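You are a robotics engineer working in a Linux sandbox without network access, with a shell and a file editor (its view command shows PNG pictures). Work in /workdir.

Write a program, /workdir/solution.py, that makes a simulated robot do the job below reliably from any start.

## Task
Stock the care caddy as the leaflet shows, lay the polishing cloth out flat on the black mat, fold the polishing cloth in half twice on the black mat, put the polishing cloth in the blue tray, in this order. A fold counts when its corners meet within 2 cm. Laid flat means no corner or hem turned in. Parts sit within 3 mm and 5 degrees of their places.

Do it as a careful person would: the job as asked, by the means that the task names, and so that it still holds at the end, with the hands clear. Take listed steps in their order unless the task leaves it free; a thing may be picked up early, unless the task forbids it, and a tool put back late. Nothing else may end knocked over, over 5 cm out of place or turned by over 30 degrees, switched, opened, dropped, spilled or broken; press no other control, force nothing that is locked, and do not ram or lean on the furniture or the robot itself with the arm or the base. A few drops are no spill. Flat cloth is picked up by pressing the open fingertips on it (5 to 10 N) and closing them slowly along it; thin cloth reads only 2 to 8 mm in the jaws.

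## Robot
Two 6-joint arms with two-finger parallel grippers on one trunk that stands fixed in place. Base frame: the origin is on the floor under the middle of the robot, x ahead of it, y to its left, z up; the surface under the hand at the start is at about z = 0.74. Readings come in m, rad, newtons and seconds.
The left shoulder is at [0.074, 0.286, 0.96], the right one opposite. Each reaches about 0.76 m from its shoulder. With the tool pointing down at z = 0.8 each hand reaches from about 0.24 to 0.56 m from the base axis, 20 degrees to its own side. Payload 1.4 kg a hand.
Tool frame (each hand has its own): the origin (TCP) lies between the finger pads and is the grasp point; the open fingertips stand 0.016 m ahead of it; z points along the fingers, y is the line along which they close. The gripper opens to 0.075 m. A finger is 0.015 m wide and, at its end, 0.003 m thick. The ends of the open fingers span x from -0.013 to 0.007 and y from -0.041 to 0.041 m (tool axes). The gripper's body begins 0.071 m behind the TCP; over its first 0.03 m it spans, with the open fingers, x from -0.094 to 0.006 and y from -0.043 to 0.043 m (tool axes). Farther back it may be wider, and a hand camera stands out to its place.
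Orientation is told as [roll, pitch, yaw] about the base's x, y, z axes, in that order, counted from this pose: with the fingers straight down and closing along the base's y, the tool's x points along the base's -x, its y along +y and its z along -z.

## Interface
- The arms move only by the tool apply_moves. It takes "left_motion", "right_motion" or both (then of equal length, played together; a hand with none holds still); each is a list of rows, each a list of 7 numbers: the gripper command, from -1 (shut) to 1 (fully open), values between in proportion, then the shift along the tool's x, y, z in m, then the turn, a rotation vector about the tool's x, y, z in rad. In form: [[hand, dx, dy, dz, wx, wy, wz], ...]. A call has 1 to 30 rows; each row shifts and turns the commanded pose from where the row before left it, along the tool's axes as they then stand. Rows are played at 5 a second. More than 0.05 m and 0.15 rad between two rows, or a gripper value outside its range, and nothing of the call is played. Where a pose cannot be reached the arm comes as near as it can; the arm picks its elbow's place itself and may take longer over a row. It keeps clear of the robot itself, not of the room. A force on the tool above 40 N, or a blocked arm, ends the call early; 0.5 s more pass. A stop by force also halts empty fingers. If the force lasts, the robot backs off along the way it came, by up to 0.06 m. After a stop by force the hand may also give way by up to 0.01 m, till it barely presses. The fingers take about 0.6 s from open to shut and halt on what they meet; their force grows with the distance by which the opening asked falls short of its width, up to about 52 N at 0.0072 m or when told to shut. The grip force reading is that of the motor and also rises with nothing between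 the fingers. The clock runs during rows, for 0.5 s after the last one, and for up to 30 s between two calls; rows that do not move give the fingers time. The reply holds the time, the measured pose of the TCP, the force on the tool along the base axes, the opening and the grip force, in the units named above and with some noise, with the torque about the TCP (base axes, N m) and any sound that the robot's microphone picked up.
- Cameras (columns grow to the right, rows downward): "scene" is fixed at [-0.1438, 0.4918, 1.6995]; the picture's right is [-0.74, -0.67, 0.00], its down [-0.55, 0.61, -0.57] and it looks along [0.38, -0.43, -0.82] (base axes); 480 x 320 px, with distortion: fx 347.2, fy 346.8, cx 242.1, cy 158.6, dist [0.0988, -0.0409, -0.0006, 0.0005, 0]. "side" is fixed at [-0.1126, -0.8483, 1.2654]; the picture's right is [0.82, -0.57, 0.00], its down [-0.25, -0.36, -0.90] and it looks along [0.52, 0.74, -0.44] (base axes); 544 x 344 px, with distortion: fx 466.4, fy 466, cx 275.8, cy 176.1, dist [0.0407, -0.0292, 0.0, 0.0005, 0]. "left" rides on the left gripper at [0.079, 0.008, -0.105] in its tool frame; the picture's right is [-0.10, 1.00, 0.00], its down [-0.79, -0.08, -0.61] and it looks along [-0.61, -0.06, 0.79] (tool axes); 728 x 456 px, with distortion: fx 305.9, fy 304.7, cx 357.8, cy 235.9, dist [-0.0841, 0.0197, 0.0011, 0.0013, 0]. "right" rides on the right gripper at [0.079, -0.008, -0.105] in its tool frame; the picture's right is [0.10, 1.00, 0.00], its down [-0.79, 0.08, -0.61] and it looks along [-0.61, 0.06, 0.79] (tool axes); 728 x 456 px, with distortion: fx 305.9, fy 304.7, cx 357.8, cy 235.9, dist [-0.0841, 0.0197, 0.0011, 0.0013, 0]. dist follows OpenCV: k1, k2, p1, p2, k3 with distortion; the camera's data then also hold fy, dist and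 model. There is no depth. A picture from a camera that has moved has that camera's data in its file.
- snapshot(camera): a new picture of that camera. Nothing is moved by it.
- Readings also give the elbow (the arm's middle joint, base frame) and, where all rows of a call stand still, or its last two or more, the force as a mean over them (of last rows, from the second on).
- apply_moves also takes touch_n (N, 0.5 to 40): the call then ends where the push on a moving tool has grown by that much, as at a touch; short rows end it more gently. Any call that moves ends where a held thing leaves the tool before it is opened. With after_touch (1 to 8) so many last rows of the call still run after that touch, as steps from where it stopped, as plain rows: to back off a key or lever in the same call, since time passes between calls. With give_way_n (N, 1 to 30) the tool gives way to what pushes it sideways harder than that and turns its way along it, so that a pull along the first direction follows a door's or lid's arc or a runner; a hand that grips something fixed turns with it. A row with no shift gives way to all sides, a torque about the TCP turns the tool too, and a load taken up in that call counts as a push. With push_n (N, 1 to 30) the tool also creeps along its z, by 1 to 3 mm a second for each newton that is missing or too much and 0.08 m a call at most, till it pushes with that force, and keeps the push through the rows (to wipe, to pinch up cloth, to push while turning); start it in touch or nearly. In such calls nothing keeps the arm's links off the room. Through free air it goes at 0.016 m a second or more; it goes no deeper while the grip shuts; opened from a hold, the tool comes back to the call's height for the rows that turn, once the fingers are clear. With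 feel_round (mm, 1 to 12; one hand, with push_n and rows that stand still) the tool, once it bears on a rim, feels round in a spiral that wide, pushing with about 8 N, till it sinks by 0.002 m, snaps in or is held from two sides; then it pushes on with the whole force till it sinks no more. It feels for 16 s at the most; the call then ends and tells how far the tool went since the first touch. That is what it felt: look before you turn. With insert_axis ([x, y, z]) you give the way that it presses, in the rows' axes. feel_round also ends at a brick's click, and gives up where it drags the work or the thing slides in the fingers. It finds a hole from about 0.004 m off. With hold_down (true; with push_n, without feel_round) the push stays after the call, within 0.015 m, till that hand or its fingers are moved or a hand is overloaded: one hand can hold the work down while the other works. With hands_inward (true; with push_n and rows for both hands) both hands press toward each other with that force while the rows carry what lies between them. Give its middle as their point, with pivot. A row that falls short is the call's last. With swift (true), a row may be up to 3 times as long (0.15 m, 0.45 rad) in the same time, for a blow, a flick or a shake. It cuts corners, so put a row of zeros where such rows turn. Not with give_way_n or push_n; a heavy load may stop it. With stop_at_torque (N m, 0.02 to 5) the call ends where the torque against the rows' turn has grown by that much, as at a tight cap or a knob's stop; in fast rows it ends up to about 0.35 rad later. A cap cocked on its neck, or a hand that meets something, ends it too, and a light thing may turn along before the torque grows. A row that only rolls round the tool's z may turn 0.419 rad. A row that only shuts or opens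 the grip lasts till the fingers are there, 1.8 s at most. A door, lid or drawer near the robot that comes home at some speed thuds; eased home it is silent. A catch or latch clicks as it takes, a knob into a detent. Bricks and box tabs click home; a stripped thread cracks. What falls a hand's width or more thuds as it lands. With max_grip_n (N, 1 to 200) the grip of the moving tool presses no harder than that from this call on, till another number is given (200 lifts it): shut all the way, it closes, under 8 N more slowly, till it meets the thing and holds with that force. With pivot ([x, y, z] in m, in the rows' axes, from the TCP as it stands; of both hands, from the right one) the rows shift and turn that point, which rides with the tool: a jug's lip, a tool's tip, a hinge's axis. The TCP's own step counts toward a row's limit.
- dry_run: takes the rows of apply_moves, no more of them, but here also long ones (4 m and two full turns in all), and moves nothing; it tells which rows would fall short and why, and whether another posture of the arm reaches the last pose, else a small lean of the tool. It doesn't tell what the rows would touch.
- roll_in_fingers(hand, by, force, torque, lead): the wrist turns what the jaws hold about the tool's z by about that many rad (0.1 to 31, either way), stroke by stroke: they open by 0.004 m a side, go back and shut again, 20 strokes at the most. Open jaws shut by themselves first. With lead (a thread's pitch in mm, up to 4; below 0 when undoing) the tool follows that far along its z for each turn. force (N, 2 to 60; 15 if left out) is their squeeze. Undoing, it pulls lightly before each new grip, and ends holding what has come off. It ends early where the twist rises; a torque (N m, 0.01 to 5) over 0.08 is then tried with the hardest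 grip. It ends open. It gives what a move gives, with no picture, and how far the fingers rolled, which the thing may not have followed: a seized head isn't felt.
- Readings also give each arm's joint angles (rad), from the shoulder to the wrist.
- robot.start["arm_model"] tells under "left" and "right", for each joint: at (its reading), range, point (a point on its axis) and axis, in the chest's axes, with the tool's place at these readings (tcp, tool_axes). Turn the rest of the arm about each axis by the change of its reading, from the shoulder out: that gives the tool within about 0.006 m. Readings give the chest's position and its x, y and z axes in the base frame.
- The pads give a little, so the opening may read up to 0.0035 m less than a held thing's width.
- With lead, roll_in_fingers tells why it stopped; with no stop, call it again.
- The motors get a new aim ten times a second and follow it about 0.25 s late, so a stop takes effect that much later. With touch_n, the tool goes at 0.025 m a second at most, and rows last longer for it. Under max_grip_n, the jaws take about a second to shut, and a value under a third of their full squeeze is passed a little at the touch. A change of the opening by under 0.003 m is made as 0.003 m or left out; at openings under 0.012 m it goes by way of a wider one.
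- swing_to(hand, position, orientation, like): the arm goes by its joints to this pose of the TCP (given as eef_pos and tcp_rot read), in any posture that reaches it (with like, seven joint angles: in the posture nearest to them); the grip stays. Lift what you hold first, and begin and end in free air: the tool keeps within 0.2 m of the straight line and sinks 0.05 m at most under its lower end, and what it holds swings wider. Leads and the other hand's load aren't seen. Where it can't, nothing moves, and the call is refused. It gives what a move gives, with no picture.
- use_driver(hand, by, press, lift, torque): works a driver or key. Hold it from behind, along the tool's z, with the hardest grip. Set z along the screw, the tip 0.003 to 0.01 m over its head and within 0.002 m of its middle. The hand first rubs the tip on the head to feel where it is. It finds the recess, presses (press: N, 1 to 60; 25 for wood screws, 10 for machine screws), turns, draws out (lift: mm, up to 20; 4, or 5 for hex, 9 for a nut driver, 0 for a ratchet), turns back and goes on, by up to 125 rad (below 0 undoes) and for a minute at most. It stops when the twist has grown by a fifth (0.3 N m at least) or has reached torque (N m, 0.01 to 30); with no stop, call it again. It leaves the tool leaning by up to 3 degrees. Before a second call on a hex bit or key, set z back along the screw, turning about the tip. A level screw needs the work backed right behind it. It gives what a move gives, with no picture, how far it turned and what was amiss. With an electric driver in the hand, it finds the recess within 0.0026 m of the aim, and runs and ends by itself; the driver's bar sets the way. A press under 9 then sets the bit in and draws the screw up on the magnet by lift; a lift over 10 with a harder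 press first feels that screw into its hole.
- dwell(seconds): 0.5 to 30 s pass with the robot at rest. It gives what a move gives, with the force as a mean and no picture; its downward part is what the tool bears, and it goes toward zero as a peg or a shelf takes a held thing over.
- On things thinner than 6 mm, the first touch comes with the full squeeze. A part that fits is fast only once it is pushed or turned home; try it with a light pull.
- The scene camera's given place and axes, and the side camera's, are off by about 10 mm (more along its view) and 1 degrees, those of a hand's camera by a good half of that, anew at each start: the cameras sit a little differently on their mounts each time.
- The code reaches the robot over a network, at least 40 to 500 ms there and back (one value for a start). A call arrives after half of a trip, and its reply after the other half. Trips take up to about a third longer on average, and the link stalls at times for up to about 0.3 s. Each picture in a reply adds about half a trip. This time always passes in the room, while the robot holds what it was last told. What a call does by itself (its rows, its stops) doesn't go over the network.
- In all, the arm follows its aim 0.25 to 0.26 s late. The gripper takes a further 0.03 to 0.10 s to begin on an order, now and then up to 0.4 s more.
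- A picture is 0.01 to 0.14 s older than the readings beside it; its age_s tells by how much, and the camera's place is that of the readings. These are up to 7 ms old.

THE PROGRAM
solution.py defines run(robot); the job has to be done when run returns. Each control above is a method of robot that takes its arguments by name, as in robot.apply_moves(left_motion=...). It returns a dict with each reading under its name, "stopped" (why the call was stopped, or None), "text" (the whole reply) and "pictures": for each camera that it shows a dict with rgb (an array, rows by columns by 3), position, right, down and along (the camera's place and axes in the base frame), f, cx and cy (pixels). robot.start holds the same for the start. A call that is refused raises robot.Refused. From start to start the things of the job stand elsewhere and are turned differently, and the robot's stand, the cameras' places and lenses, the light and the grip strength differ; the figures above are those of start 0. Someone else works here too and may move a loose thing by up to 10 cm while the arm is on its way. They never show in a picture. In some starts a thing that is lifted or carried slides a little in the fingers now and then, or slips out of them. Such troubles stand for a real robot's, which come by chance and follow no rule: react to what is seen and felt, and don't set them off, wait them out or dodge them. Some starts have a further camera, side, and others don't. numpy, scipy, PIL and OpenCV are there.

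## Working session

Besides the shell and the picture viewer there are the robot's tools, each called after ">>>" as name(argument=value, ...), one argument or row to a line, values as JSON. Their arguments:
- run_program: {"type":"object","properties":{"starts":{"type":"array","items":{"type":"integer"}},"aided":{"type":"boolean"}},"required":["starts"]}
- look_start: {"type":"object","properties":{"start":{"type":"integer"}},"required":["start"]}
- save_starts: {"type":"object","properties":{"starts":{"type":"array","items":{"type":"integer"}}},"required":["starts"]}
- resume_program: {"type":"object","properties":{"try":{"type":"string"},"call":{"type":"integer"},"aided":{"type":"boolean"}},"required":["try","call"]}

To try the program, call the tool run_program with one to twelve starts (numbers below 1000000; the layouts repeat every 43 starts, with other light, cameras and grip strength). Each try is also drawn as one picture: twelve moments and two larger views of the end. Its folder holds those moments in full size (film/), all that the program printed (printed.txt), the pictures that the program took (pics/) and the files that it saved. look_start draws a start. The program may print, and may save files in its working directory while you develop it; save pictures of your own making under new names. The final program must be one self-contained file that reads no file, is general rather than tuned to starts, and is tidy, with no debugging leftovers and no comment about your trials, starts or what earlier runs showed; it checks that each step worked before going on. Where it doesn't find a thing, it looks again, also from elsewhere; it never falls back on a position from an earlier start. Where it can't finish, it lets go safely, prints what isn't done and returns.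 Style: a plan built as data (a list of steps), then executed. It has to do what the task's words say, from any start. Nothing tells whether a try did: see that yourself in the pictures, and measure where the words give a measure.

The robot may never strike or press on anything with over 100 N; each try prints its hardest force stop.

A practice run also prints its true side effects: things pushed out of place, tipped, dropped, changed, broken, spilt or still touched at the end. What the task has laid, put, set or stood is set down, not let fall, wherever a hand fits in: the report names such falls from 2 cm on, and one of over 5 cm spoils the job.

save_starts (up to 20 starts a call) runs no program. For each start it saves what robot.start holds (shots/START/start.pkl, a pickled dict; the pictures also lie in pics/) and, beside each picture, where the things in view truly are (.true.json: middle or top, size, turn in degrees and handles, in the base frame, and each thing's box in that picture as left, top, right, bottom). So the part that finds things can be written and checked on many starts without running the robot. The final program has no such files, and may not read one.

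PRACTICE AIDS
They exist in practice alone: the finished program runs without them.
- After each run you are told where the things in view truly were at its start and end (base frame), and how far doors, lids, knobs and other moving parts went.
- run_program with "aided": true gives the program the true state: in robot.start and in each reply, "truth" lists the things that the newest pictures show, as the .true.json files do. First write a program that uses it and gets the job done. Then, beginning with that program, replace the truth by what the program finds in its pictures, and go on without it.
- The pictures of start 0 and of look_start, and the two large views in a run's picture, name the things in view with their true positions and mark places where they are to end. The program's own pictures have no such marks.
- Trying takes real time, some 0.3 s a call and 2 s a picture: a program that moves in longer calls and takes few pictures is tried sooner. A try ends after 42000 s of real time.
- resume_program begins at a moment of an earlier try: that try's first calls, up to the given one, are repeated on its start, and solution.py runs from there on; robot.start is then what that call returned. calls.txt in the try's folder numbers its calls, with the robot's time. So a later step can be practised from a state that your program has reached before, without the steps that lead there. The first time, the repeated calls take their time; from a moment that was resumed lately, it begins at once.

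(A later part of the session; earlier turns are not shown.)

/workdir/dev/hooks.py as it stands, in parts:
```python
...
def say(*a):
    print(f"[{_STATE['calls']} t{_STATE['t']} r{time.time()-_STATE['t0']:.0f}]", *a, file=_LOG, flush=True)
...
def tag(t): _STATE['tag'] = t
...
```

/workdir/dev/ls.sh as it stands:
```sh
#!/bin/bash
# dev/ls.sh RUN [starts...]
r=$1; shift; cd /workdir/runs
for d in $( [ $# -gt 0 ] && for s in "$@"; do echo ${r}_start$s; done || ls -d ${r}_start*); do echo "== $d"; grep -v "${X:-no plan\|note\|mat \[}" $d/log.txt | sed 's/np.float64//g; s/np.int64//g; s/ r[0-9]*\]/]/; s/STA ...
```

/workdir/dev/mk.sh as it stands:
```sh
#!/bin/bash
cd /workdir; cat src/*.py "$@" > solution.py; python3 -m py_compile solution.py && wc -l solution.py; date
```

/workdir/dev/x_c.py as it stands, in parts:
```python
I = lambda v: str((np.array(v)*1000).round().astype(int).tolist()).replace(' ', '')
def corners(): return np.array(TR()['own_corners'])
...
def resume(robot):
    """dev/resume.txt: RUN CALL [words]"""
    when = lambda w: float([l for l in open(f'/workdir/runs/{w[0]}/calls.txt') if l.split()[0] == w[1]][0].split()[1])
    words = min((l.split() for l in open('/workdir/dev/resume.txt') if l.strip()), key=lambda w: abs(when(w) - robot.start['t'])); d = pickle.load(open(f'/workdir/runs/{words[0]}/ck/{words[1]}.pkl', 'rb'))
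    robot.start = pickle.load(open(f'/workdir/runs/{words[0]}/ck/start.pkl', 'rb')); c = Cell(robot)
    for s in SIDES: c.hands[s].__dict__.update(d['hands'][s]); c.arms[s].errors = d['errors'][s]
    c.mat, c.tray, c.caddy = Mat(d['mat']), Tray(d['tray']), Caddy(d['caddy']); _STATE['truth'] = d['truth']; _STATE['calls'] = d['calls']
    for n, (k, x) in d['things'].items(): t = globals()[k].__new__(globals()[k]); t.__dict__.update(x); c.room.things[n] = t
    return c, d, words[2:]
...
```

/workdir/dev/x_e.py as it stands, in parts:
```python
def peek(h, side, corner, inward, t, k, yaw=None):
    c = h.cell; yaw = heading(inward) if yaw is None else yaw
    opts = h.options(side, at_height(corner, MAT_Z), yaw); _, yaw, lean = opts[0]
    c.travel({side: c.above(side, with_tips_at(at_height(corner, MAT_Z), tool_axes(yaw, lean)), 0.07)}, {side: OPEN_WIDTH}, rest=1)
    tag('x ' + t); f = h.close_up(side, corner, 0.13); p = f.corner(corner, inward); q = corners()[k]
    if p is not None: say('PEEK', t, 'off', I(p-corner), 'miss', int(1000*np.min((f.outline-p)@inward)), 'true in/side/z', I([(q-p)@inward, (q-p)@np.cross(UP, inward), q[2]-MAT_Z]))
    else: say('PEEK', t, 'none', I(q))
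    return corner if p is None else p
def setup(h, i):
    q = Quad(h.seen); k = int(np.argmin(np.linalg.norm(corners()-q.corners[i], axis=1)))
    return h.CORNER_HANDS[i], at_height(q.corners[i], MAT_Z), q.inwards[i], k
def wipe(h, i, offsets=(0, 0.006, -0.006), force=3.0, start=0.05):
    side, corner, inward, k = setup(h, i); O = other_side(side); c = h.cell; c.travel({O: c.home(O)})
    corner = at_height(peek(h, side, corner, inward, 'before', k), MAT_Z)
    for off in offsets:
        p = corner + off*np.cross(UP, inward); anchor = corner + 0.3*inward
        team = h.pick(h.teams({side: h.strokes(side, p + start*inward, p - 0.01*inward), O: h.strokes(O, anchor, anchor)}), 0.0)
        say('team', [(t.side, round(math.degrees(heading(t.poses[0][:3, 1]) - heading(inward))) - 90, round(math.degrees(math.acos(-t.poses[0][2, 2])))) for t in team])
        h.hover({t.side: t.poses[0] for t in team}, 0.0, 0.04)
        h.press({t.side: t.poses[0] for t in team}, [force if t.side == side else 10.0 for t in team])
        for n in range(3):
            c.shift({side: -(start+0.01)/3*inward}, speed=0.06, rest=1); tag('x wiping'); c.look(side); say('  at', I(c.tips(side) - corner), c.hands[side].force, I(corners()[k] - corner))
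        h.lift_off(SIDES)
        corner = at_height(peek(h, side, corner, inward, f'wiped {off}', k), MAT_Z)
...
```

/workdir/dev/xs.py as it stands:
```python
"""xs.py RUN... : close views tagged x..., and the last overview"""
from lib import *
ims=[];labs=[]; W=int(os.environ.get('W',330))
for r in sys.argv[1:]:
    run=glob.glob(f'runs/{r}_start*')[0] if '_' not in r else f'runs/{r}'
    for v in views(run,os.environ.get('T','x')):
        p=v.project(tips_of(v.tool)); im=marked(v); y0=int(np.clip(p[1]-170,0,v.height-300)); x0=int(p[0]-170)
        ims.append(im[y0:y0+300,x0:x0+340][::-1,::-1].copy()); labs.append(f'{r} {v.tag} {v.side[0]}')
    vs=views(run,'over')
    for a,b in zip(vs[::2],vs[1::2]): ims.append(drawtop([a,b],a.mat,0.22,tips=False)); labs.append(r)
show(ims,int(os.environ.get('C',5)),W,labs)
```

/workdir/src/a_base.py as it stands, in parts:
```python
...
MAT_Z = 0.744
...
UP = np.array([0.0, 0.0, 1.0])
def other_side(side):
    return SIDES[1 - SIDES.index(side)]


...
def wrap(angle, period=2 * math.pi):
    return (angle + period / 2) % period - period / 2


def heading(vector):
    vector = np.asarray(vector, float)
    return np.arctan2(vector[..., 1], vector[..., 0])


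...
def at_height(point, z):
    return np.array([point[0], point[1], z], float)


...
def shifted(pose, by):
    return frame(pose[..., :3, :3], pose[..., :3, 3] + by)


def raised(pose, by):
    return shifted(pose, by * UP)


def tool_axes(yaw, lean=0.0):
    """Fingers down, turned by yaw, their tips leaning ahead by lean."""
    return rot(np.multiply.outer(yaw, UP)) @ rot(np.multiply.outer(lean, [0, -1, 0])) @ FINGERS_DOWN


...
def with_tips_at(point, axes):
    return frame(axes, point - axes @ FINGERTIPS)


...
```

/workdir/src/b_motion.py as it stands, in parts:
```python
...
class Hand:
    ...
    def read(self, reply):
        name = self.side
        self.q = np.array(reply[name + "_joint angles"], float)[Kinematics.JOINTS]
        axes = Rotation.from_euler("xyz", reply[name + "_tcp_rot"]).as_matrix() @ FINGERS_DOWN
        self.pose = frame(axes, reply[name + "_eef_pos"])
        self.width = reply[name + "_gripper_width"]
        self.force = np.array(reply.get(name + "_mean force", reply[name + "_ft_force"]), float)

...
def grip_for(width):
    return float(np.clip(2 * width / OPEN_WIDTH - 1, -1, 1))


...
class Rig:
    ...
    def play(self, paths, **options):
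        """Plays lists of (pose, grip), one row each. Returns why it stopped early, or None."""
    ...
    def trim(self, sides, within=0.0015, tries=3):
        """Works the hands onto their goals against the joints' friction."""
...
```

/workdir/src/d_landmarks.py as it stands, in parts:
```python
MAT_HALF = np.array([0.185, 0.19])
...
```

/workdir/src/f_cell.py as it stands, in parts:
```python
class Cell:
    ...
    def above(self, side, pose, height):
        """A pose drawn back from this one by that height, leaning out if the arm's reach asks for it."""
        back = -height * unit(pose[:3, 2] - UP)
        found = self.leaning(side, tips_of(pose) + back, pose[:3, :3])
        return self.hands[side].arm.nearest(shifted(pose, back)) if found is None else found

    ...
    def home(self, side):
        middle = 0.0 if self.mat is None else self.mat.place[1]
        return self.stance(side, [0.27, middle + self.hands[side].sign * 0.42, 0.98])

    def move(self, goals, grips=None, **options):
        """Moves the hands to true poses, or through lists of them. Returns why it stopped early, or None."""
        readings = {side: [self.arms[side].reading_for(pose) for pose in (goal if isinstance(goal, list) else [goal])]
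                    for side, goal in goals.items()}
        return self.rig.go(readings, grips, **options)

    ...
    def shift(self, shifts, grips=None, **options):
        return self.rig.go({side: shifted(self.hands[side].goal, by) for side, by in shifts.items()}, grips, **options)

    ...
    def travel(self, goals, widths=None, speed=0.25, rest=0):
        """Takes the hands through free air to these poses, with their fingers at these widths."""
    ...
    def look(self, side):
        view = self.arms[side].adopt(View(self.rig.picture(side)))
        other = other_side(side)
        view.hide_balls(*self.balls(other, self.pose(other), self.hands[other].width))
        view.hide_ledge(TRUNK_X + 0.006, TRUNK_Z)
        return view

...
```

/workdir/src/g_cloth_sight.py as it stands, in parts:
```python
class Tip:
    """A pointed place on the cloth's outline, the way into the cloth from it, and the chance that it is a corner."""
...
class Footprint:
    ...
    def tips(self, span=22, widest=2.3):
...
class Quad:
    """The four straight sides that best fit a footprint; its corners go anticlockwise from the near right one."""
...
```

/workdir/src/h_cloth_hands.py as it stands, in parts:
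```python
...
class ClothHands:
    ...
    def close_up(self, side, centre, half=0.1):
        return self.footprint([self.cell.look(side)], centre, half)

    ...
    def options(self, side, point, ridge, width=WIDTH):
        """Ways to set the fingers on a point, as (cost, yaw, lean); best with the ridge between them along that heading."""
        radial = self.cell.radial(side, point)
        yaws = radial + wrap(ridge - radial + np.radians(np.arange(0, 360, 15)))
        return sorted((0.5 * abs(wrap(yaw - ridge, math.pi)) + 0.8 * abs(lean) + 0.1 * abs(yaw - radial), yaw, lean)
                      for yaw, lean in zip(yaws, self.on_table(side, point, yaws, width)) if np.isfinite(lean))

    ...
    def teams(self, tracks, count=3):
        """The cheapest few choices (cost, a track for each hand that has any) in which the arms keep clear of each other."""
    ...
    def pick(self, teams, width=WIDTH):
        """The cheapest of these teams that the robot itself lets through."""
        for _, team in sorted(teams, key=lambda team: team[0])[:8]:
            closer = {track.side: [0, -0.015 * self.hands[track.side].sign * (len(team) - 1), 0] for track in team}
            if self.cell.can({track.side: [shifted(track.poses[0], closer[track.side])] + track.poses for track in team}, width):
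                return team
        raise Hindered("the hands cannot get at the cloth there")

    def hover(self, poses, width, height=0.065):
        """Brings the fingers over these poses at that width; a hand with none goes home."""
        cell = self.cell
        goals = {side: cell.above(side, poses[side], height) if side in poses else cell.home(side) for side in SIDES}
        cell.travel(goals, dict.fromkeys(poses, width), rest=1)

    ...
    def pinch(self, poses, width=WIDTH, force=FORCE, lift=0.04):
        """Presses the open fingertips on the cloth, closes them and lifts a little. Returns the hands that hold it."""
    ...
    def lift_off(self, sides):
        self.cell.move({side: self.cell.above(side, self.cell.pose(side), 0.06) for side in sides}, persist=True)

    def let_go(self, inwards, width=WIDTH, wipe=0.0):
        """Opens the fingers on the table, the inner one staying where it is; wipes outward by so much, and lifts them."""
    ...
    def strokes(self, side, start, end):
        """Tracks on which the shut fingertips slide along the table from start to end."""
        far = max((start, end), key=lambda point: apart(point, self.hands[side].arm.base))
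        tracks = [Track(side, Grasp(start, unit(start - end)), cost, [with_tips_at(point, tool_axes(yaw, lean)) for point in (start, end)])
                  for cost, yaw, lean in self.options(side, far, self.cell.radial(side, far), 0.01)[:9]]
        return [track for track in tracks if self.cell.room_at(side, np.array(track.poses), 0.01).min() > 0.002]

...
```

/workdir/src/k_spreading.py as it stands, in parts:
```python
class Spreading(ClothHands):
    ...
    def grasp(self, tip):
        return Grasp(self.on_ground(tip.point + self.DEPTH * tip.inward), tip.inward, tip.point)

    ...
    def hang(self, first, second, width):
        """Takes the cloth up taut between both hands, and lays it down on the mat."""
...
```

View /workdir/view/a.png

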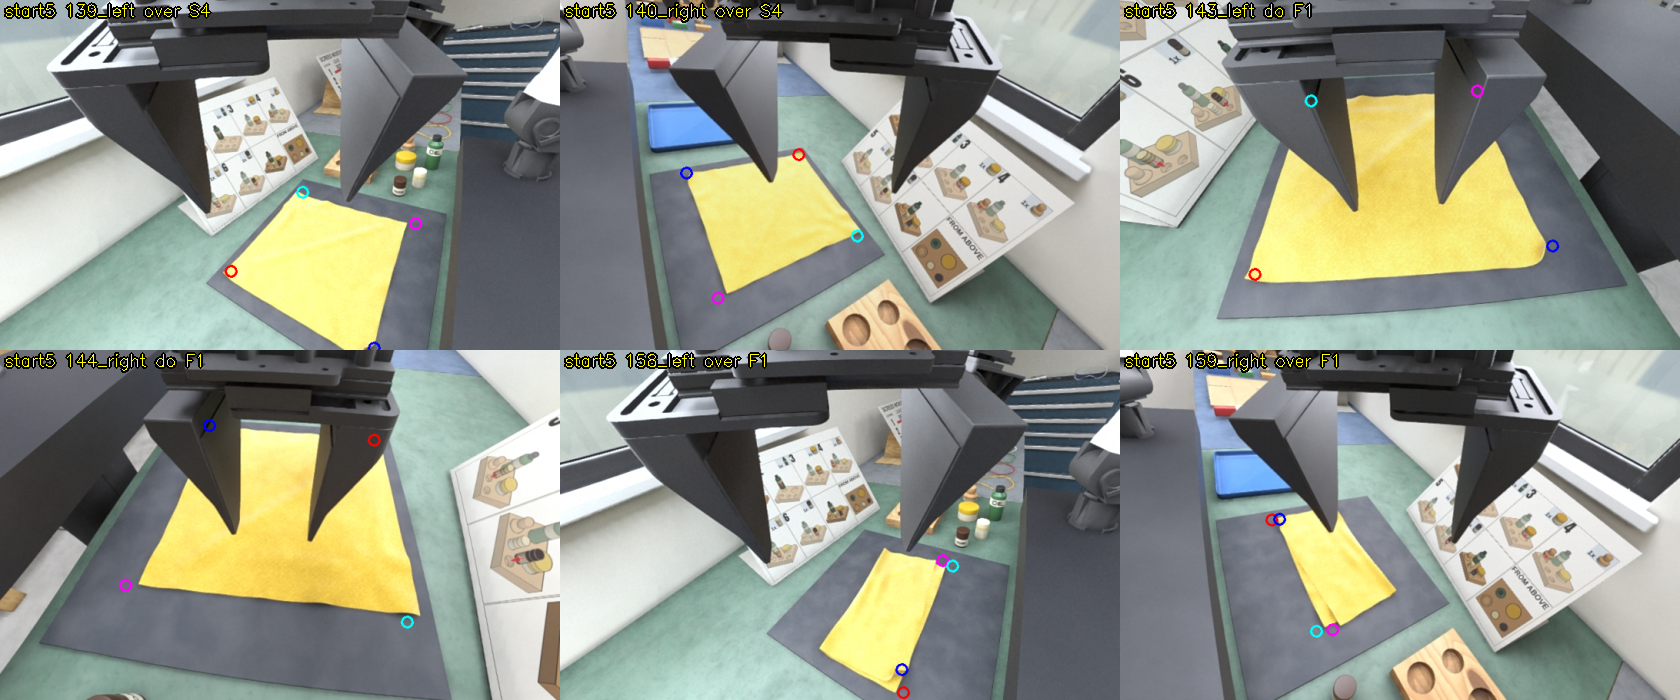

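```bash
cd /workdir && python3 - <<'E'
import re
s=open('dev/x_e.py').read()
head=s[:s.index('def wipe')]
tail=s[s.index('def run'):]
mid='''def down(h, side, pose, width=0.0):
    c = h.cell; c.travel({side: c.above(side, pose, 0.035)}, {side: width}, rest=1)
    c.move({side: [raised(pose, 0.018), raised(pose, 0.009)]}, speed=0.12, rest=1); c.rig.trim([side]); c.move({side: raised(pose, 0.002)}, speed=0.12)
def snap(h, side, corner, k, t):
    tag('x ' + t); h.cell.look(side); say('  ', t, 'tips', I(h.cell.tips(side) - corner), h.hands[side].force, 'true', I(corners()[k] - corner))
def posed(h, side, p, ridge, width, far=None):
    opts = [o for o in h.options(side, p if far is None else far, ridge, width) if abs(wrap(o[1] - ridge, math.pi)) < 0.3] or h.options(side, p, ridge, width)
    say('  yaw', round(math.degrees(wrap(opts[0][1] - ridge, math.pi))), 'lean', round(math.degrees(opts[0][2]))); return with_tips_at(p, tool_axes(*opts[0][1:]))
def fan(h, i, starts=(0.048, 0.04), force=6):
    side, corner, inward, k = setup(h, i); O = other_side(side); c = h.cell; c.travel({O: c.home(O)}); hand = h.hands[side]
    corner = at_height(peek(h, side, corner, inward, 'before', k), MAT_Z)
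    for start in starts:
        pose = posed(h, side, corner + start*inward, heading(inward) + math.pi/2, 0.075, corner + (start-0.037)*inward); down(h, side, pose)
        c.rig.play({side: [(hand.goal, -1.0)]*6}, push_n=force); snap(h, side, corner, k, 'down')
        y = pose[:3, 1]*np.sign(pose[:3, 1] @ -inward)
        for a, b in ((0, 0.036), (0.036, 0.072)):
            c.rig.play({side: [(shifted(hand.goal, (w-a)/2*y), grip_for(w)) for w in np.linspace(a, b, 5)[1:]]}, push_n=force); snap(h, side, corner, k, 'open')
        h.lift_off([side]); corner = at_height(peek(h, side, corner, inward, 'fanned', k), MAT_Z)
def roll(h, i, force=6, n=2, run=0.04, inset=0.005):
    side, corner, inward, k = setup(h, i); O = other_side(side); c = h.cell; c.travel({O: c.home(O)}); hand = h.hands[side]
    corner = at_height(peek(h, side, corner, inward, 'before', k), MAT_Z)
    for _ in range(n):
        f = h.close_up(side, corner, 0.13); m = np.min((f.outline - corner) @ inward); say('  edge at', m)
        pose = posed(h, side, corner + (m + inset)*inward, heading(inward) + math.pi/2, 0.01); down(h, side, pose)
        c.rig.play({side: [(hand.goal, -1.0)]*6}, push_n=force); snap(h, side, corner, k, 'down')
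        for _ in range(2):
            c.shift({side: run/2*inward}, speed=0.04, push_n=force); snap(h, side, corner, k, 'roll')
        h.lift_off([side]); peek(h, side, corner, inward, 'rolled', k)
'''
open('dev/x_e.py','w').write(head+mid+tail)
open('dev/resume.txt','w').write('055_start8 103 fan(h, 1)\n055_start0 118 roll(h, 3)\n')
E
dev/mk.sh dev/hooks.py dev/x_c.py dev/x_e.py
```

```text
2642 solution.py
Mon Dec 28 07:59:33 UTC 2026
```

>>> resume_program(
  try="055_start8",
  call=103,
  aided=true,
)

```text
start 8: the program ran to its end; ended at 218 s after 39 calls; force stops 0; side effects: none; picture: runs/058_start8/film.png
truly, at the start (base frame, m): floor oil bottle middle [0.314, -0.403, 0.79], turned -117.0 degrees; beeswax jar middle [0.422, -0.539, 0.76], turned 117.0 degrees; felt buffer middle [0.393, -0.356, 0.764], turned 5.0 degrees; light stain pot middle [0.314, -0.329, 0.763], turned 89.0 degrees; dark stain pot middle [0.355, -0.461, 0.763], turned -173.0 degrees; polishing cloth middle [0.61, 0.236, 0.764], its own corners [[0.577, 0.231, 0.741], [0.613, 0.154, 0.741], [0.541, 0.197, 0.779], [0.698, 0.308, 0.741]], 18% lying open; black mat top [0.453, -0.07, 0.744], turned -90.0 degrees; tray top [0.41, 0.253, 0.744], turned -87.0 degrees; care caddy middle [0.523, -0.395, 0.753], turned -90.0 degrees; blue tray middle [0.41, 0.253, 0.75], turned -87.0 degrees
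truly, at the end (base frame, m): floor oil bottle middle [0.314, -0.403, 0.79], turned -117.0 degrees; beeswax jar middle [0.422, -0.539, 0.76], turned 117.0 degrees; felt buffer middle [0.393, -0.356, 0.764], turned 5.0 degrees; light stain pot middle [0.314, -0.329, 0.763], turned 89.0 degrees; dark stain pot middle [0.355, -0.461, 0.763], turned -173.0 degrees; polishing cloth middle [0.483, -0.092, 0.746], its own corners [[0.358, -0.238, 0.76], [0.614, -0.206, 0.755], [0.616, 0.055, 0.745], [0.333, 0.038, 0.751]], 98% lying open; black mat top [0.453, -0.07, 0.744], turned -90.0 degrees; tray top [0.41, 0.253, 0.744], turned -87.0 degrees; blue tray middle [0.41, 0.253, 0.75], turned -87.0 degrees; care caddy middle [0.523, -0.395, 0.753], turned -90.0 degrees
```

>>> resume_program(
  try="055_start0",
  call=118,
  aided=true,
)

```text
start 0: the program ran to its end; ended at 255 s after 40 calls; force stops 0; side effects: none; picture: runs/059_start0/film.png
truly, at the start (base frame, m): floor oil bottle middle [0.245, -0.443, 0.79], turned -50.0 degrees; beeswax jar middle [0.261, -0.24, 0.76], turned -5.0 degrees; felt buffer middle [0.305, -0.36, 0.764], turned 150.0 degrees; light stain pot middle [0.306, -0.436, 0.763], turned -168.0 degrees; dark stain pot middle [0.224, -0.334, 0.763], turned -3.0 degrees; polishing cloth middle [0.533, 0.367, 0.763], its own corners [[0.502, 0.348, 0.741], [0.568, 0.28, 0.741], [0.49, 0.31, 0.763], [0.569, 0.472, 0.741]], 20% lying open; black mat top [0.353, 0.03, 0.744], turned -90.0 degrees; tray top [0.276, 0.393, 0.744], turned -92.0 degrees; care caddy middle [0.423, -0.295, 0.753], turned -90.0 degrees; leaflet middle [0.667, -0.212, 0.873], turned -90.0 degrees; blue tray middle [0.276, 0.393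, 0.75], turned -92.0 degrees; yellow plug middle [0.33, -0.58, 0.747], turned -90.0 degrees
truly, at the end (base frame, m): floor oil bottle middle [0.245, -0.443, 0.79], turned -50.0 degrees; beeswax jar middle [0.261, -0.24, 0.76], turned -5.0 degrees; felt buffer middle [0.305, -0.36, 0.764], turned 150.0 degrees; light stain pot middle [0.306, -0.436, 0.763], turned -168.0 degrees; dark stain pot middle [0.224, -0.334, 0.763], turned -3.0 degrees; polishing cloth middle [0.372, 0.022, 0.746], its own corners [[0.494, 0.18, 0.745], [0.523, -0.101, 0.754], [0.247, -0.135, 0.753], [0.268, 0.114, 0.745]], 94% lying open; black mat top [0.353, 0.03, 0.744], turned -90.0 degrees; tray top [0.276, 0.393, 0.744], turned -92.0 degrees; blue tray middle [0.276, 0.393, 0.75], turned -92.0 degrees; care caddy middle [0.423, -0.295, 0.753], turned -90.0 degrees; leaflet middle [0.667, -0.212, 0.873], turned -90.0 degrees
```

```bash
cd /workdir; dev/ls.sh 058; dev/ls.sh 059; C=6 W=280 ./py dev/xs.py 058 059
```

```text
== 058_start8
[106] S open 0.95 area 0.0782 sides [279,281,272,285] miss [9,14,5,-6] fill 0.949 yaw 1 off [-1,9] true [8,30,2,-3] z [16,11,1,11]
[109] PEEK before off [0,-2,0] miss 13 true in/side/z [32,-2,11]
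[109]   yaw 0 lean 8
[117]    down tips [-36,33,4] [-1.94 -0.78  3.56] true [-21,21,11]
[119]    open tips [-22,27,4] [-4.  -0.8  3. ] true [-3,16,10]
[121]    open tips [-7,16,4] [-3.4  0.6  3.6] true [25,-5,10]
[124] PEEK fanned none [588,-189,754]
[124]   yaw 0 lean 8
[132]    down tips [-26,28,4] [-2.55 -0.5   4.27] true [25,-7,10]
[134]    open tips [-14,22,4] [-3.2 -0.5  3. ] true [27,-6,11]
[136]    open tips [1,11,4] [-4.   0.1  3.8] true [53,-26,11]
[139] PEEK fanned none [614,-206,755]
[142] S open 0.98 area 0.0785 sides [280,273,280,285] miss [11,4,3,5] fill 0.969 yaw 3 off [57,-40] true [10,21,-1,-2] z [16,11,1,7]
== 059_start0
[121] S open 0.96 area 0.0795 sides [278,285,281,288] miss [0,3,7,28] fill 0.965 yaw 5 off [-9,13] true [7,-5,-5,48] z [9,10,1,1]
[124] PEEK before off [-1,-6,0] miss 27 true in/side/z [46,15,1]
[125]   edge at 0.02718859985115731
[125]   yaw 15 lean 0
[132]    down tips [25,-20,4] [-0.63  1.11  6.83] true [50,-30,2]
[134]    roll tips [38,-33,5] [-1.6  0.8  2.9] true [64,-41,2]
[136]    roll tips [52,-46,5] [-1.6  1.   4.7] true [75,-54,5]
[139] PEEK rolled off [2,-7,0] miss 22 true in/side/z [54,16,2]
[140]   edge at 0.02885830565257549
[140]   yaw 0 lean -8
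[148]    down tips [26,-24,6] [0.67 1.5  6.86] true [53,-31,1]
[150]    roll tips [35,-35,6] [-1.2  1.2  5.7] true [60,-43,1]
[152]    roll tips [49,-49,7] [-1.6  1.7  5. ] true [73,-56,2]
[155] PEEK rolled off [5,-12,0] miss 24 true in/side/z [55,18,1]
[158] S open 0.94 area 0.0777 sides [283,291,274,274] miss [4,5,10,25] fill 0.949 yaw 5 off [-9,11] true [10,-4,-2,55] z [9,10,1,1]
```

View /workdir/view/a.png

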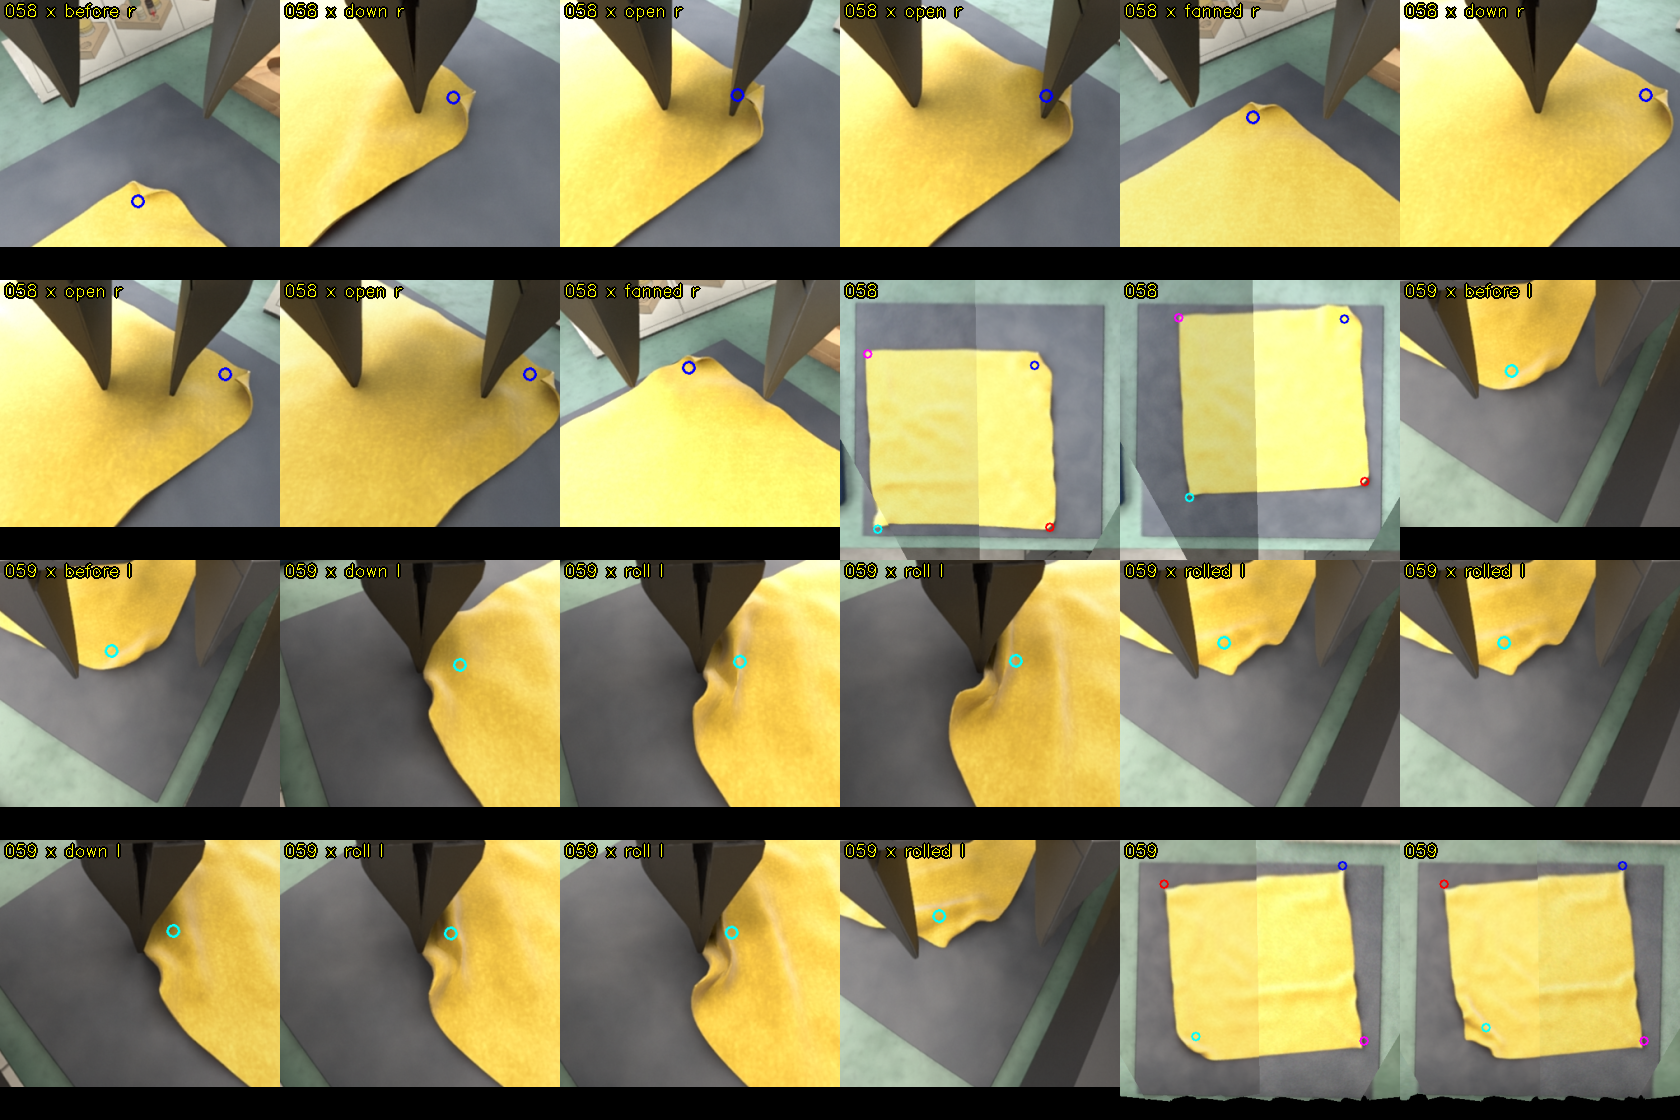

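```bash
cd /workdir && python3 - <<'E'
s=open('dev/x_c.py').read()
a=s.index("    when = lambda"); b=s.index("    robot.start = pickle.load")
s=s[:a]+'''    words = [l.split()[1:] for l in open('/workdir/dev/resume.txt') if l.strip() and l.split()[0] == os.path.basename(os.getcwd())[:3]][0]; d = pickle.load(open(f'/workdir/runs/{words[0]}/ck/{words[1]}.pkl', 'rb'))
'''+s[b:]
open('dev/x_c.py','w').write(s)
s=open('dev/x_e.py').read()
a=s.index('def fan'); b=s.index('def run')
mid='''def skim(h, i, rises=(0.003, 0.002), start=0.045, end=0.03, across=True):
    side, corner, inward, k = setup(h, i); O = other_side(side); c = h.cell; c.travel({O: c.home(O)}); hand = h.hands[side]
    corner = at_height(peek(h, side, corner, inward, 'before', k), MAT_Z)
    for rise in rises:
        pose = posed(h, side, corner + start*inward, heading(inward) + math.pi/2*across, 0.01, corner - end*inward); down(h, side, pose)
        c.rig.play({side: [(hand.goal, -1.0)]*4}, push_n=3); z0 = hand.pose[2, 3]; snap(h, side, corner, k, 'down')
        hand.goal, hand.aim = hand.pose.copy(), shifted(hand.aim, 0*UP)
        for n in range(1, 9):
            c.shift({side: -(start+end)/8*inward*(n > 1) + (z0 + rise - hand.pose[2, 3])*(1.0 if n > 1 else 1.5)*UP}, speed=0.08)
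            say('    dz', round((hand.pose[2, 3] - z0)*1000, 1), hand.force, I(corners()[k] - corner))
            if n in (4, 6): snap(h, side, corner, k, 'skim')
        h.lift_off([side]); corner = at_height(peek(h, side, corner, inward, 'skimmed', k), MAT_Z)
def flip(h, a, b):
    q = Quad(h.seen); gs = [h.grasp(Tip(q.corners[i], q.inwards[i], 0)) for i in (a, b)]
    h.seen.middle = gs[0].point + gs[1].point - h.seen.middle
    for _ in h.hang(*gs, 0.24): pass
def drag(h, side, a, by, force=5):
    c = h.cell; hand = h.hands[side]; a = at_height(a, MAT_Z); team = h.pick(h.teams({side: h.strokes(side, a, a + by)}), 0.0); down(h, side, team[0].poses[0])
    c.rig.play({side: [(hand.goal, -1.0)]*4}, push_n=force); c.shift({side: by}, speed=0.05, push_n=force)
def edge(h, i):
    side, corner, inward, k = setup(h, i); O = other_side(side); c = h.cell; c.travel({O: c.home(O)}); out = np.array([0, c.hands[side].sign, 0])
    corner = at_height(peek(h, side, corner, inward, 'before', k), MAT_Z); gap_ = MAT_HALF[1] - (corner - h.middle) @ out + 0.06
    drag(h, side, corner + 0.085*inward, gap_*out); snap(h, side, corner, k, 'out')
    for _ in range(3): c.shift({side: -gap_/3*out}, speed=0.04, push_n=5); snap(h, side, corner, k, 'back')
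    h.lift_off([side]); peek(h, side, corner, inward, 'back', k)
def untuck2(h, i, depth=0.085, high=0.06):
    side, corner, inward, k = setup(h, i); O = other_side(side); c = h.cell; c.travel({O: c.home(O)})
    corner = at_height(peek(h, side, corner, inward, 'before', k), MAT_Z); pose = posed(h, side, corner + depth*inward, heading(inward) + math.pi/2, 0.03)
    h.hover({side: pose}, 0.03); h.pinch({side: pose}, 0.03, lift=0.02); snap(h, side, corner, k, 'up')
    for run, rise in [(0, high), (0.01, 0.035), (0.03, 0.02), (0.06, 0.008), (0.08, 0.002), (-0.005, 0.002)]:
        c.move({side: shifted(pose, run*inward + rise*UP)}, speed=0.08, persist=True); snap(h, side, corner, k, f'{run}')
    h.let_go({side: inward}, 0.03); peek(h, side, corner, inward, 'after', k)
'''
open('dev/x_e.py','w').write(s[:a]+mid+s[b:])
open('dev/resume.txt','w').write('060 055_start8 103 skim(h, 1)\n061 055_start0 118 flip(h, 1, 2)\n062 055_start0 118 edge(h, 3)\n063 055_start0 118 untuck2(h, 3)\n')
E
dev/mk.sh dev/hooks.py dev/x_c.py dev/x_e.py
```

```text
2653 solution.py
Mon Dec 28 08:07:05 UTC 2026
```

>>> resume_program(
  try="055_start8",
  call=103,
  aided=true,
)

```text
start 8: the program ran to its end; ended at 225 s after 51 calls; force stops 0; side effects: none; picture: runs/060_start8/film.png
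truly, at the start (base frame, m): floor oil bottle middle [0.314, -0.403, 0.79], turned -117.0 degrees; beeswax jar middle [0.422, -0.539, 0.76], turned 117.0 degrees; felt buffer middle [0.393, -0.356, 0.764], turned 5.0 degrees; light stain pot middle [0.314, -0.329, 0.763], turned 89.0 degrees; dark stain pot middle [0.355, -0.461, 0.763], turned -173.0 degrees; polishing cloth middle [0.61, 0.236, 0.764], its own corners [[0.577, 0.231, 0.741], [0.613, 0.154, 0.741], [0.541, 0.197, 0.779], [0.698, 0.308, 0.741]], 18% lying open; black mat top [0.453, -0.07, 0.744], turned -90.0 degrees; tray top [0.41, 0.253, 0.744], turned -87.0 degrees; care caddy middle [0.523, -0.395, 0.753], turned -90.0 degrees; blue tray middle [0.41, 0.253, 0.75], turned -87.0 degrees
truly, at the end (base frame, m): floor oil bottle middle [0.314, -0.403, 0.79], turned -117.0 degrees; beeswax jar middle [0.422, -0.539, 0.76], turned 117.0 degrees; felt buffer middle [0.393, -0.356, 0.764], turned 5.0 degrees; light stain pot middle [0.314, -0.329, 0.763], turned 89.0 degrees; dark stain pot middle [0.355, -0.461, 0.763], turned -173.0 degrees; polishing cloth middle [0.429, -0.049, 0.745], its own corners [[0.288, -0.185, 0.76], [0.559, -0.182, 0.761], [0.571, 0.094, 0.745], [0.288, 0.088, 0.752]], 97% lying open; black mat top [0.453, -0.07, 0.744], turned -90.0 degrees; tray top [0.41, 0.253, 0.744], turned -87.0 degrees; blue tray middle [0.41, 0.253, 0.75], turned -87.0 degrees; care caddy middle [0.523, -0.395, 0.753], turned -90.0 degrees
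```

>>> resume_program(
  try="055_start0",
  call=118,
  aided=true,
)

```text
start 0: the program ran to its end; ended at 240 s after 26 calls; force stops 0; side effects: none; picture: runs/061_start0/film.png
truly, at the start (base frame, m): floor oil bottle middle [0.245, -0.443, 0.79], turned -50.0 degrees; beeswax jar middle [0.261, -0.24, 0.76], turned -5.0 degrees; felt buffer middle [0.305, -0.36, 0.764], turned 150.0 degrees; light stain pot middle [0.306, -0.436, 0.763], turned -168.0 degrees; dark stain pot middle [0.224, -0.334, 0.763], turned -3.0 degrees; polishing cloth middle [0.533, 0.367, 0.763], its own corners [[0.502, 0.348, 0.741], [0.568, 0.28, 0.741], [0.49, 0.31, 0.763], [0.569, 0.472, 0.741]], 20% lying open; black mat top [0.353, 0.03, 0.744], turned -90.0 degrees; tray top [0.276, 0.393, 0.744], turned -92.0 degrees; care caddy middle [0.423, -0.295, 0.753], turned -90.0 degrees; leaflet middle [0.667, -0.212, 0.873], turned -90.0 degrees; blue tray middle [0.276, 0.393, 0.75], turned -92.0 degrees; yellow plug middle [0.33, -0.58, 0.747], turned -90.0 degrees
truly, at the end (base frame, m): floor oil bottle middle [0.245, -0.443, 0.79], turned -50.0 degrees; beeswax jar middle [0.261, -0.24, 0.76], turned -5.0 degrees; felt buffer middle [0.305, -0.36, 0.764], turned 150.0 degrees; light stain pot middle [0.306, -0.436, 0.763], turned -168.0 degrees; dark stain pot middle [0.224, -0.334, 0.763], turned -3.0 degrees; polishing cloth middle [0.349, 0.038, 0.748], its own corners [[0.275, 0.146, 0.761], [0.255, -0.118, 0.758], [0.512, -0.078, 0.746], [0.427, 0.176, 0.763]], 87% lying open; black mat top [0.353, 0.03, 0.744], turned -90.0 degrees; tray top [0.276, 0.393, 0.744], turned -92.0 degrees; blue tray middle [0.276, 0.393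, 0.75], turned -92.0 degrees; care caddy middle [0.423, -0.295, 0.753], turned -90.0 degrees; leaflet middle [0.667, -0.212, 0.873], turned -90.0 degrees
```

>>> resume_program(
  try="055_start0",
  call=118,
  aided=true,
)

```text
start 0: the program ran to its end; ended at 234 s after 26 calls; force stops 0; side effects: none; picture: runs/062_start0/film.png
truly, at the start (base frame, m): floor oil bottle middle [0.245, -0.443, 0.79], turned -50.0 degrees; beeswax jar middle [0.261, -0.24, 0.76], turned -5.0 degrees; felt buffer middle [0.305, -0.36, 0.764], turned 150.0 degrees; light stain pot middle [0.306, -0.436, 0.763], turned -168.0 degrees; dark stain pot middle [0.224, -0.334, 0.763], turned -3.0 degrees; polishing cloth middle [0.533, 0.367, 0.763], its own corners [[0.502, 0.348, 0.741], [0.568, 0.28, 0.741], [0.49, 0.31, 0.763], [0.569, 0.472, 0.741]], 20% lying open; black mat top [0.353, 0.03, 0.744], turned -90.0 degrees; tray top [0.276, 0.393, 0.744], turned -92.0 degrees; care caddy middle [0.423, -0.295, 0.753], turned -90.0 degrees; leaflet middle [0.667, -0.212, 0.873], turned -90.0 degrees; blue tray middle [0.276, 0.393, 0.75], turned -92.0 degrees; yellow plug middle [0.33, -0.58, 0.747], turned -90.0 degrees
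truly, at the end (base frame, m): floor oil bottle middle [0.245, -0.443, 0.79], turned -50.0 degrees; beeswax jar middle [0.261, -0.24, 0.76], turned -5.0 degrees; felt buffer middle [0.305, -0.36, 0.764], turned 150.0 degrees; light stain pot middle [0.306, -0.436, 0.763], turned -168.0 degrees; dark stain pot middle [0.224, -0.334, 0.763], turned -3.0 degrees; polishing cloth middle [0.338, 0.086, 0.75], its own corners [[0.456, 0.232, 0.745], [0.459, -0.044, 0.754], [0.183, -0.003, 0.752], [0.232, 0.159, 0.745]], 72% lying open; black mat top [0.353, 0.03, 0.744], turned -90.0 degrees; tray top [0.276, 0.393, 0.744], turned -92.0 degrees; blue tray middle [0.276, 0.393, 0.75], turned -92.0 degrees; care caddy middle [0.423, -0.295, 0.753], turned -90.0 degrees; leaflet middle [0.667, -0.212, 0.873], turned -90.0 degrees
```

>>> resume_program(
  try="055_start0",
  call=118,
  aided=true,
)

```text
start 0: the program ran to its end; ended at 248 s after 35 calls; force stops 0; side effects: none; picture: runs/063_start0/film.png
truly, at the start (base frame, m): floor oil bottle middle [0.245, -0.443, 0.79], turned -50.0 degrees; beeswax jar middle [0.261, -0.24, 0.76], turned -5.0 degrees; felt buffer middle [0.305, -0.36, 0.764], turned 150.0 degrees; light stain pot middle [0.306, -0.436, 0.763], turned -168.0 degrees; dark stain pot middle [0.224, -0.334, 0.763], turned -3.0 degrees; polishing cloth middle [0.533, 0.367, 0.763], its own corners [[0.502, 0.348, 0.741], [0.568, 0.28, 0.741], [0.49, 0.31, 0.763], [0.569, 0.472, 0.741]], 20% lying open; black mat top [0.353, 0.03, 0.744], turned -90.0 degrees; tray top [0.276, 0.393, 0.744], turned -92.0 degrees; care caddy middle [0.423, -0.295, 0.753], turned -90.0 degrees; leaflet middle [0.667, -0.212,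 0.873], turned -90.0 degrees; blue tray middle [0.276, 0.393, 0.75], turned -92.0 degrees; yellow plug middle [0.33, -0.58, 0.747], turned -90.0 degrees
truly, at the end (base frame, m): floor oil bottle middle [0.245, -0.443, 0.79], turned -50.0 degrees; beeswax jar middle [0.261, -0.24, 0.76], turned -5.0 degrees; felt buffer middle [0.305, -0.36, 0.764], turned 150.0 degrees; light stain pot middle [0.306, -0.436, 0.763], turned -168.0 degrees; dark stain pot middle [0.224, -0.334, 0.763], turned -3.0 degrees; polishing cloth middle [0.319, 0.071, 0.748], its own corners [[0.433, 0.23, 0.745], [0.459, -0.048, 0.754], [0.209, -0.085, 0.752], [0.251, 0.136, 0.745]], 78% lying open; black mat top [0.353, 0.03, 0.744], turned -90.0 degrees; tray top [0.276, 0.393, 0.744], turned -92.0 degrees; care caddy middle [0.423, -0.295, 0.753], turned -90.0 degrees; blue tray middle [0.276, 0.393, 0.75], turned -92.0 degrees; leaflet middle [0.667, -0.212, 0.873], turned -90.0 degrees
```

```bash
cd /workdir; for r in 060 061 062 063; do dev/ls.sh $r; done; C=8 W=230 ./py dev/xs.py 060 061 062 063
```

```text
== 060_start8
[106] S open 0.95 area 0.0783 sides [279,281,272,285] miss [9,14,4,-6] fill 0.949 yaw 1 off [-1,9] true [8,30,2,-3] z [16,11,1,11]
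[109] PEEK before off [0,-2,0] miss 13 true in/side/z [31,-2,11]
[109]   yaw 0 lean 16
[117]    down tips [-33,31,5] [-0.46 -0.52  3.45] true [-19,21,11]
[118]     dz 1.4 [-1.2  0.7  0. ] [-20,22,11]
[119]     dz 9.7 [-0.5 -0.8  0.3] [-20,21,11]
[120]     dz 1.2 [-2.3 -0.3  0.4] [-18,19,10]
[121]     dz 2.8 [-1.9 -0.1 -0.5] [-12,13,12]
[122]    skim tips [-14,12,8] [-1.9 -0.1 -0.5] true [-12,13,12]
[123]     dz 2.7 [-2.3 -1.1 -0.3] [-6,5,11]
[124]     dz 2.6 [-2.7 -0.4  0.7] [-1,0,3]
[125]    skim tips [0,-1,8] [-2.7 -0.4  0.7] true [-1,0,3]
[126]     dz 3.7 [-2.5 -0.8  0.3] [-10,11,17]
[127]     dz 3.1 [-3.  -0.1  1.1] [-10,11,17]
[130] PEEK skimmed off [3,-1,0] miss 5 true in/side/z [18,1,17]
[130]   yaw 0 lean 16
[138]    down tips [-32,30,5] [-1.89 -0.6   2.95] true [-15,12,17]
[139]     dz 5.0 [-1.7 -0.4 -0.2] [-15,12,17]
[140]     dz 0.4 [-1.7 -0.4  1.4] [-15,12,17]
[141]     dz 0.7 [-2.7 -0.4  0.2] [-9,5,17]
[142]     dz 1.2 [-2.5 -1.2  0.3] [-6,2,17]
[143]    skim tips [-11,13,6] [-2.5 -1.2  0.3] true [-6,2,17]
[144]     dz 1.9 [-2.3  0.7 -0.4] [-4,1,16]
[145]     dz 2.3 [-2.3 -0.1 -0.8] [1,-7,8]
[146]    skim tips [2,0,7] [-2.3 -0.1 -0.8] true [1,-7,8]
[147]     dz 1.3 [-2.  -0.3 -0.1] [1,-9,5]
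[148]     dz 3.3 [-3.   0.2  0.3] [-6,1,17]
[151] PEEK skimmed off [7,-9,0] miss 3 true in/side/z [17,3,17]
[154] S open 0.97 area 0.0803 sides [286,286,279,279] miss [7,10,6,-5] fill 0.964 yaw -0 off [5,2] true [8,16,2,-7] z [16,17,1,8]
== 061_start0
[121] S open 0.96 area 0.0795 sides [278,285,280,288] miss [0,3,6,28] fill 0.965 yaw 5 off [-9,13] true [7,-4,-5,48] z [9,10,1,1]
[144] S open 0.87 area 0.0719 sides [276,286,231,288] miss [13,1,20,4] fill 0.924 yaw 8 off [-21,29] true [23,-6,30,53] z [14,2,19,17]
== 062_start0
[121] S open 0.96 area 0.0795 sides [278,285,280,289] miss [0,3,6,28] fill 0.965 yaw 5 off [-9,13] true [7,-5,-5,48] z [9,10,1,1]
[124] PEEK before off [-2,-6,0] miss 27 true in/side/z [45,15,1]
[132]    out tips [71,65,4] [ 1.4 -2.8  7.7] true [56,99,-2]
[134]    back tips [66,36,4] [0.7 2.2 5. ] true [47,83,-3]
[136]    back tips [65,-6,5] [-0.7  2.3  5. ] true [21,54,1]
[138]    back tips [65,-49,6] [-0.8  1.8  4.7] true [22,13,1]
[141] PEEK back off [-5,8,0] miss 13 true in/side/z [19,20,1]
[144] S open 0.72 area 0.0593 
== 063_start0
[121] S open 0.96 area 0.0796 sides [278,285,281,288] miss [0,3,7,28] fill 0.966 yaw 5 off [-9,13] true [7,-5,-5,48] z [9,10,1,1]
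[124] PEEK before off [-1,-6,0] miss 27 true in/side/z [45,15,1]
[124]   yaw 0 lean 0
[134]    up tips [64,-54,20] [-0.6 -0.1 -0.4] true [52,-20,1]
[136]    0 tips [66,-53,60] [ 0.6 -0.9 -0.8] true [76,-51,2]
[138]    0.01 tips [72,-60,36] [-1.2  0.5 -0.9] true [77,-45,1]
[140]    0.03 tips [90,-73,21] [-1.2  1.1 -0.5] true [77,-43,1]
[142]    0.06 tips [109,-92,10] [-0.7  1.4  1.4] true [97,-55,1]
[144]    0.08 tips [122,-104,8] [-2.1  1.5  3.7] true [111,-69,1]
[146]    -0.005 tips [69,-59,8] [ 1.3 -0.2  2.7] true [63,-29,1]
[150] PEEK after off [-15,7,0] miss 28 true in/side/z [54,22,1]
[153] S open 0.78 area 0.0645 
```

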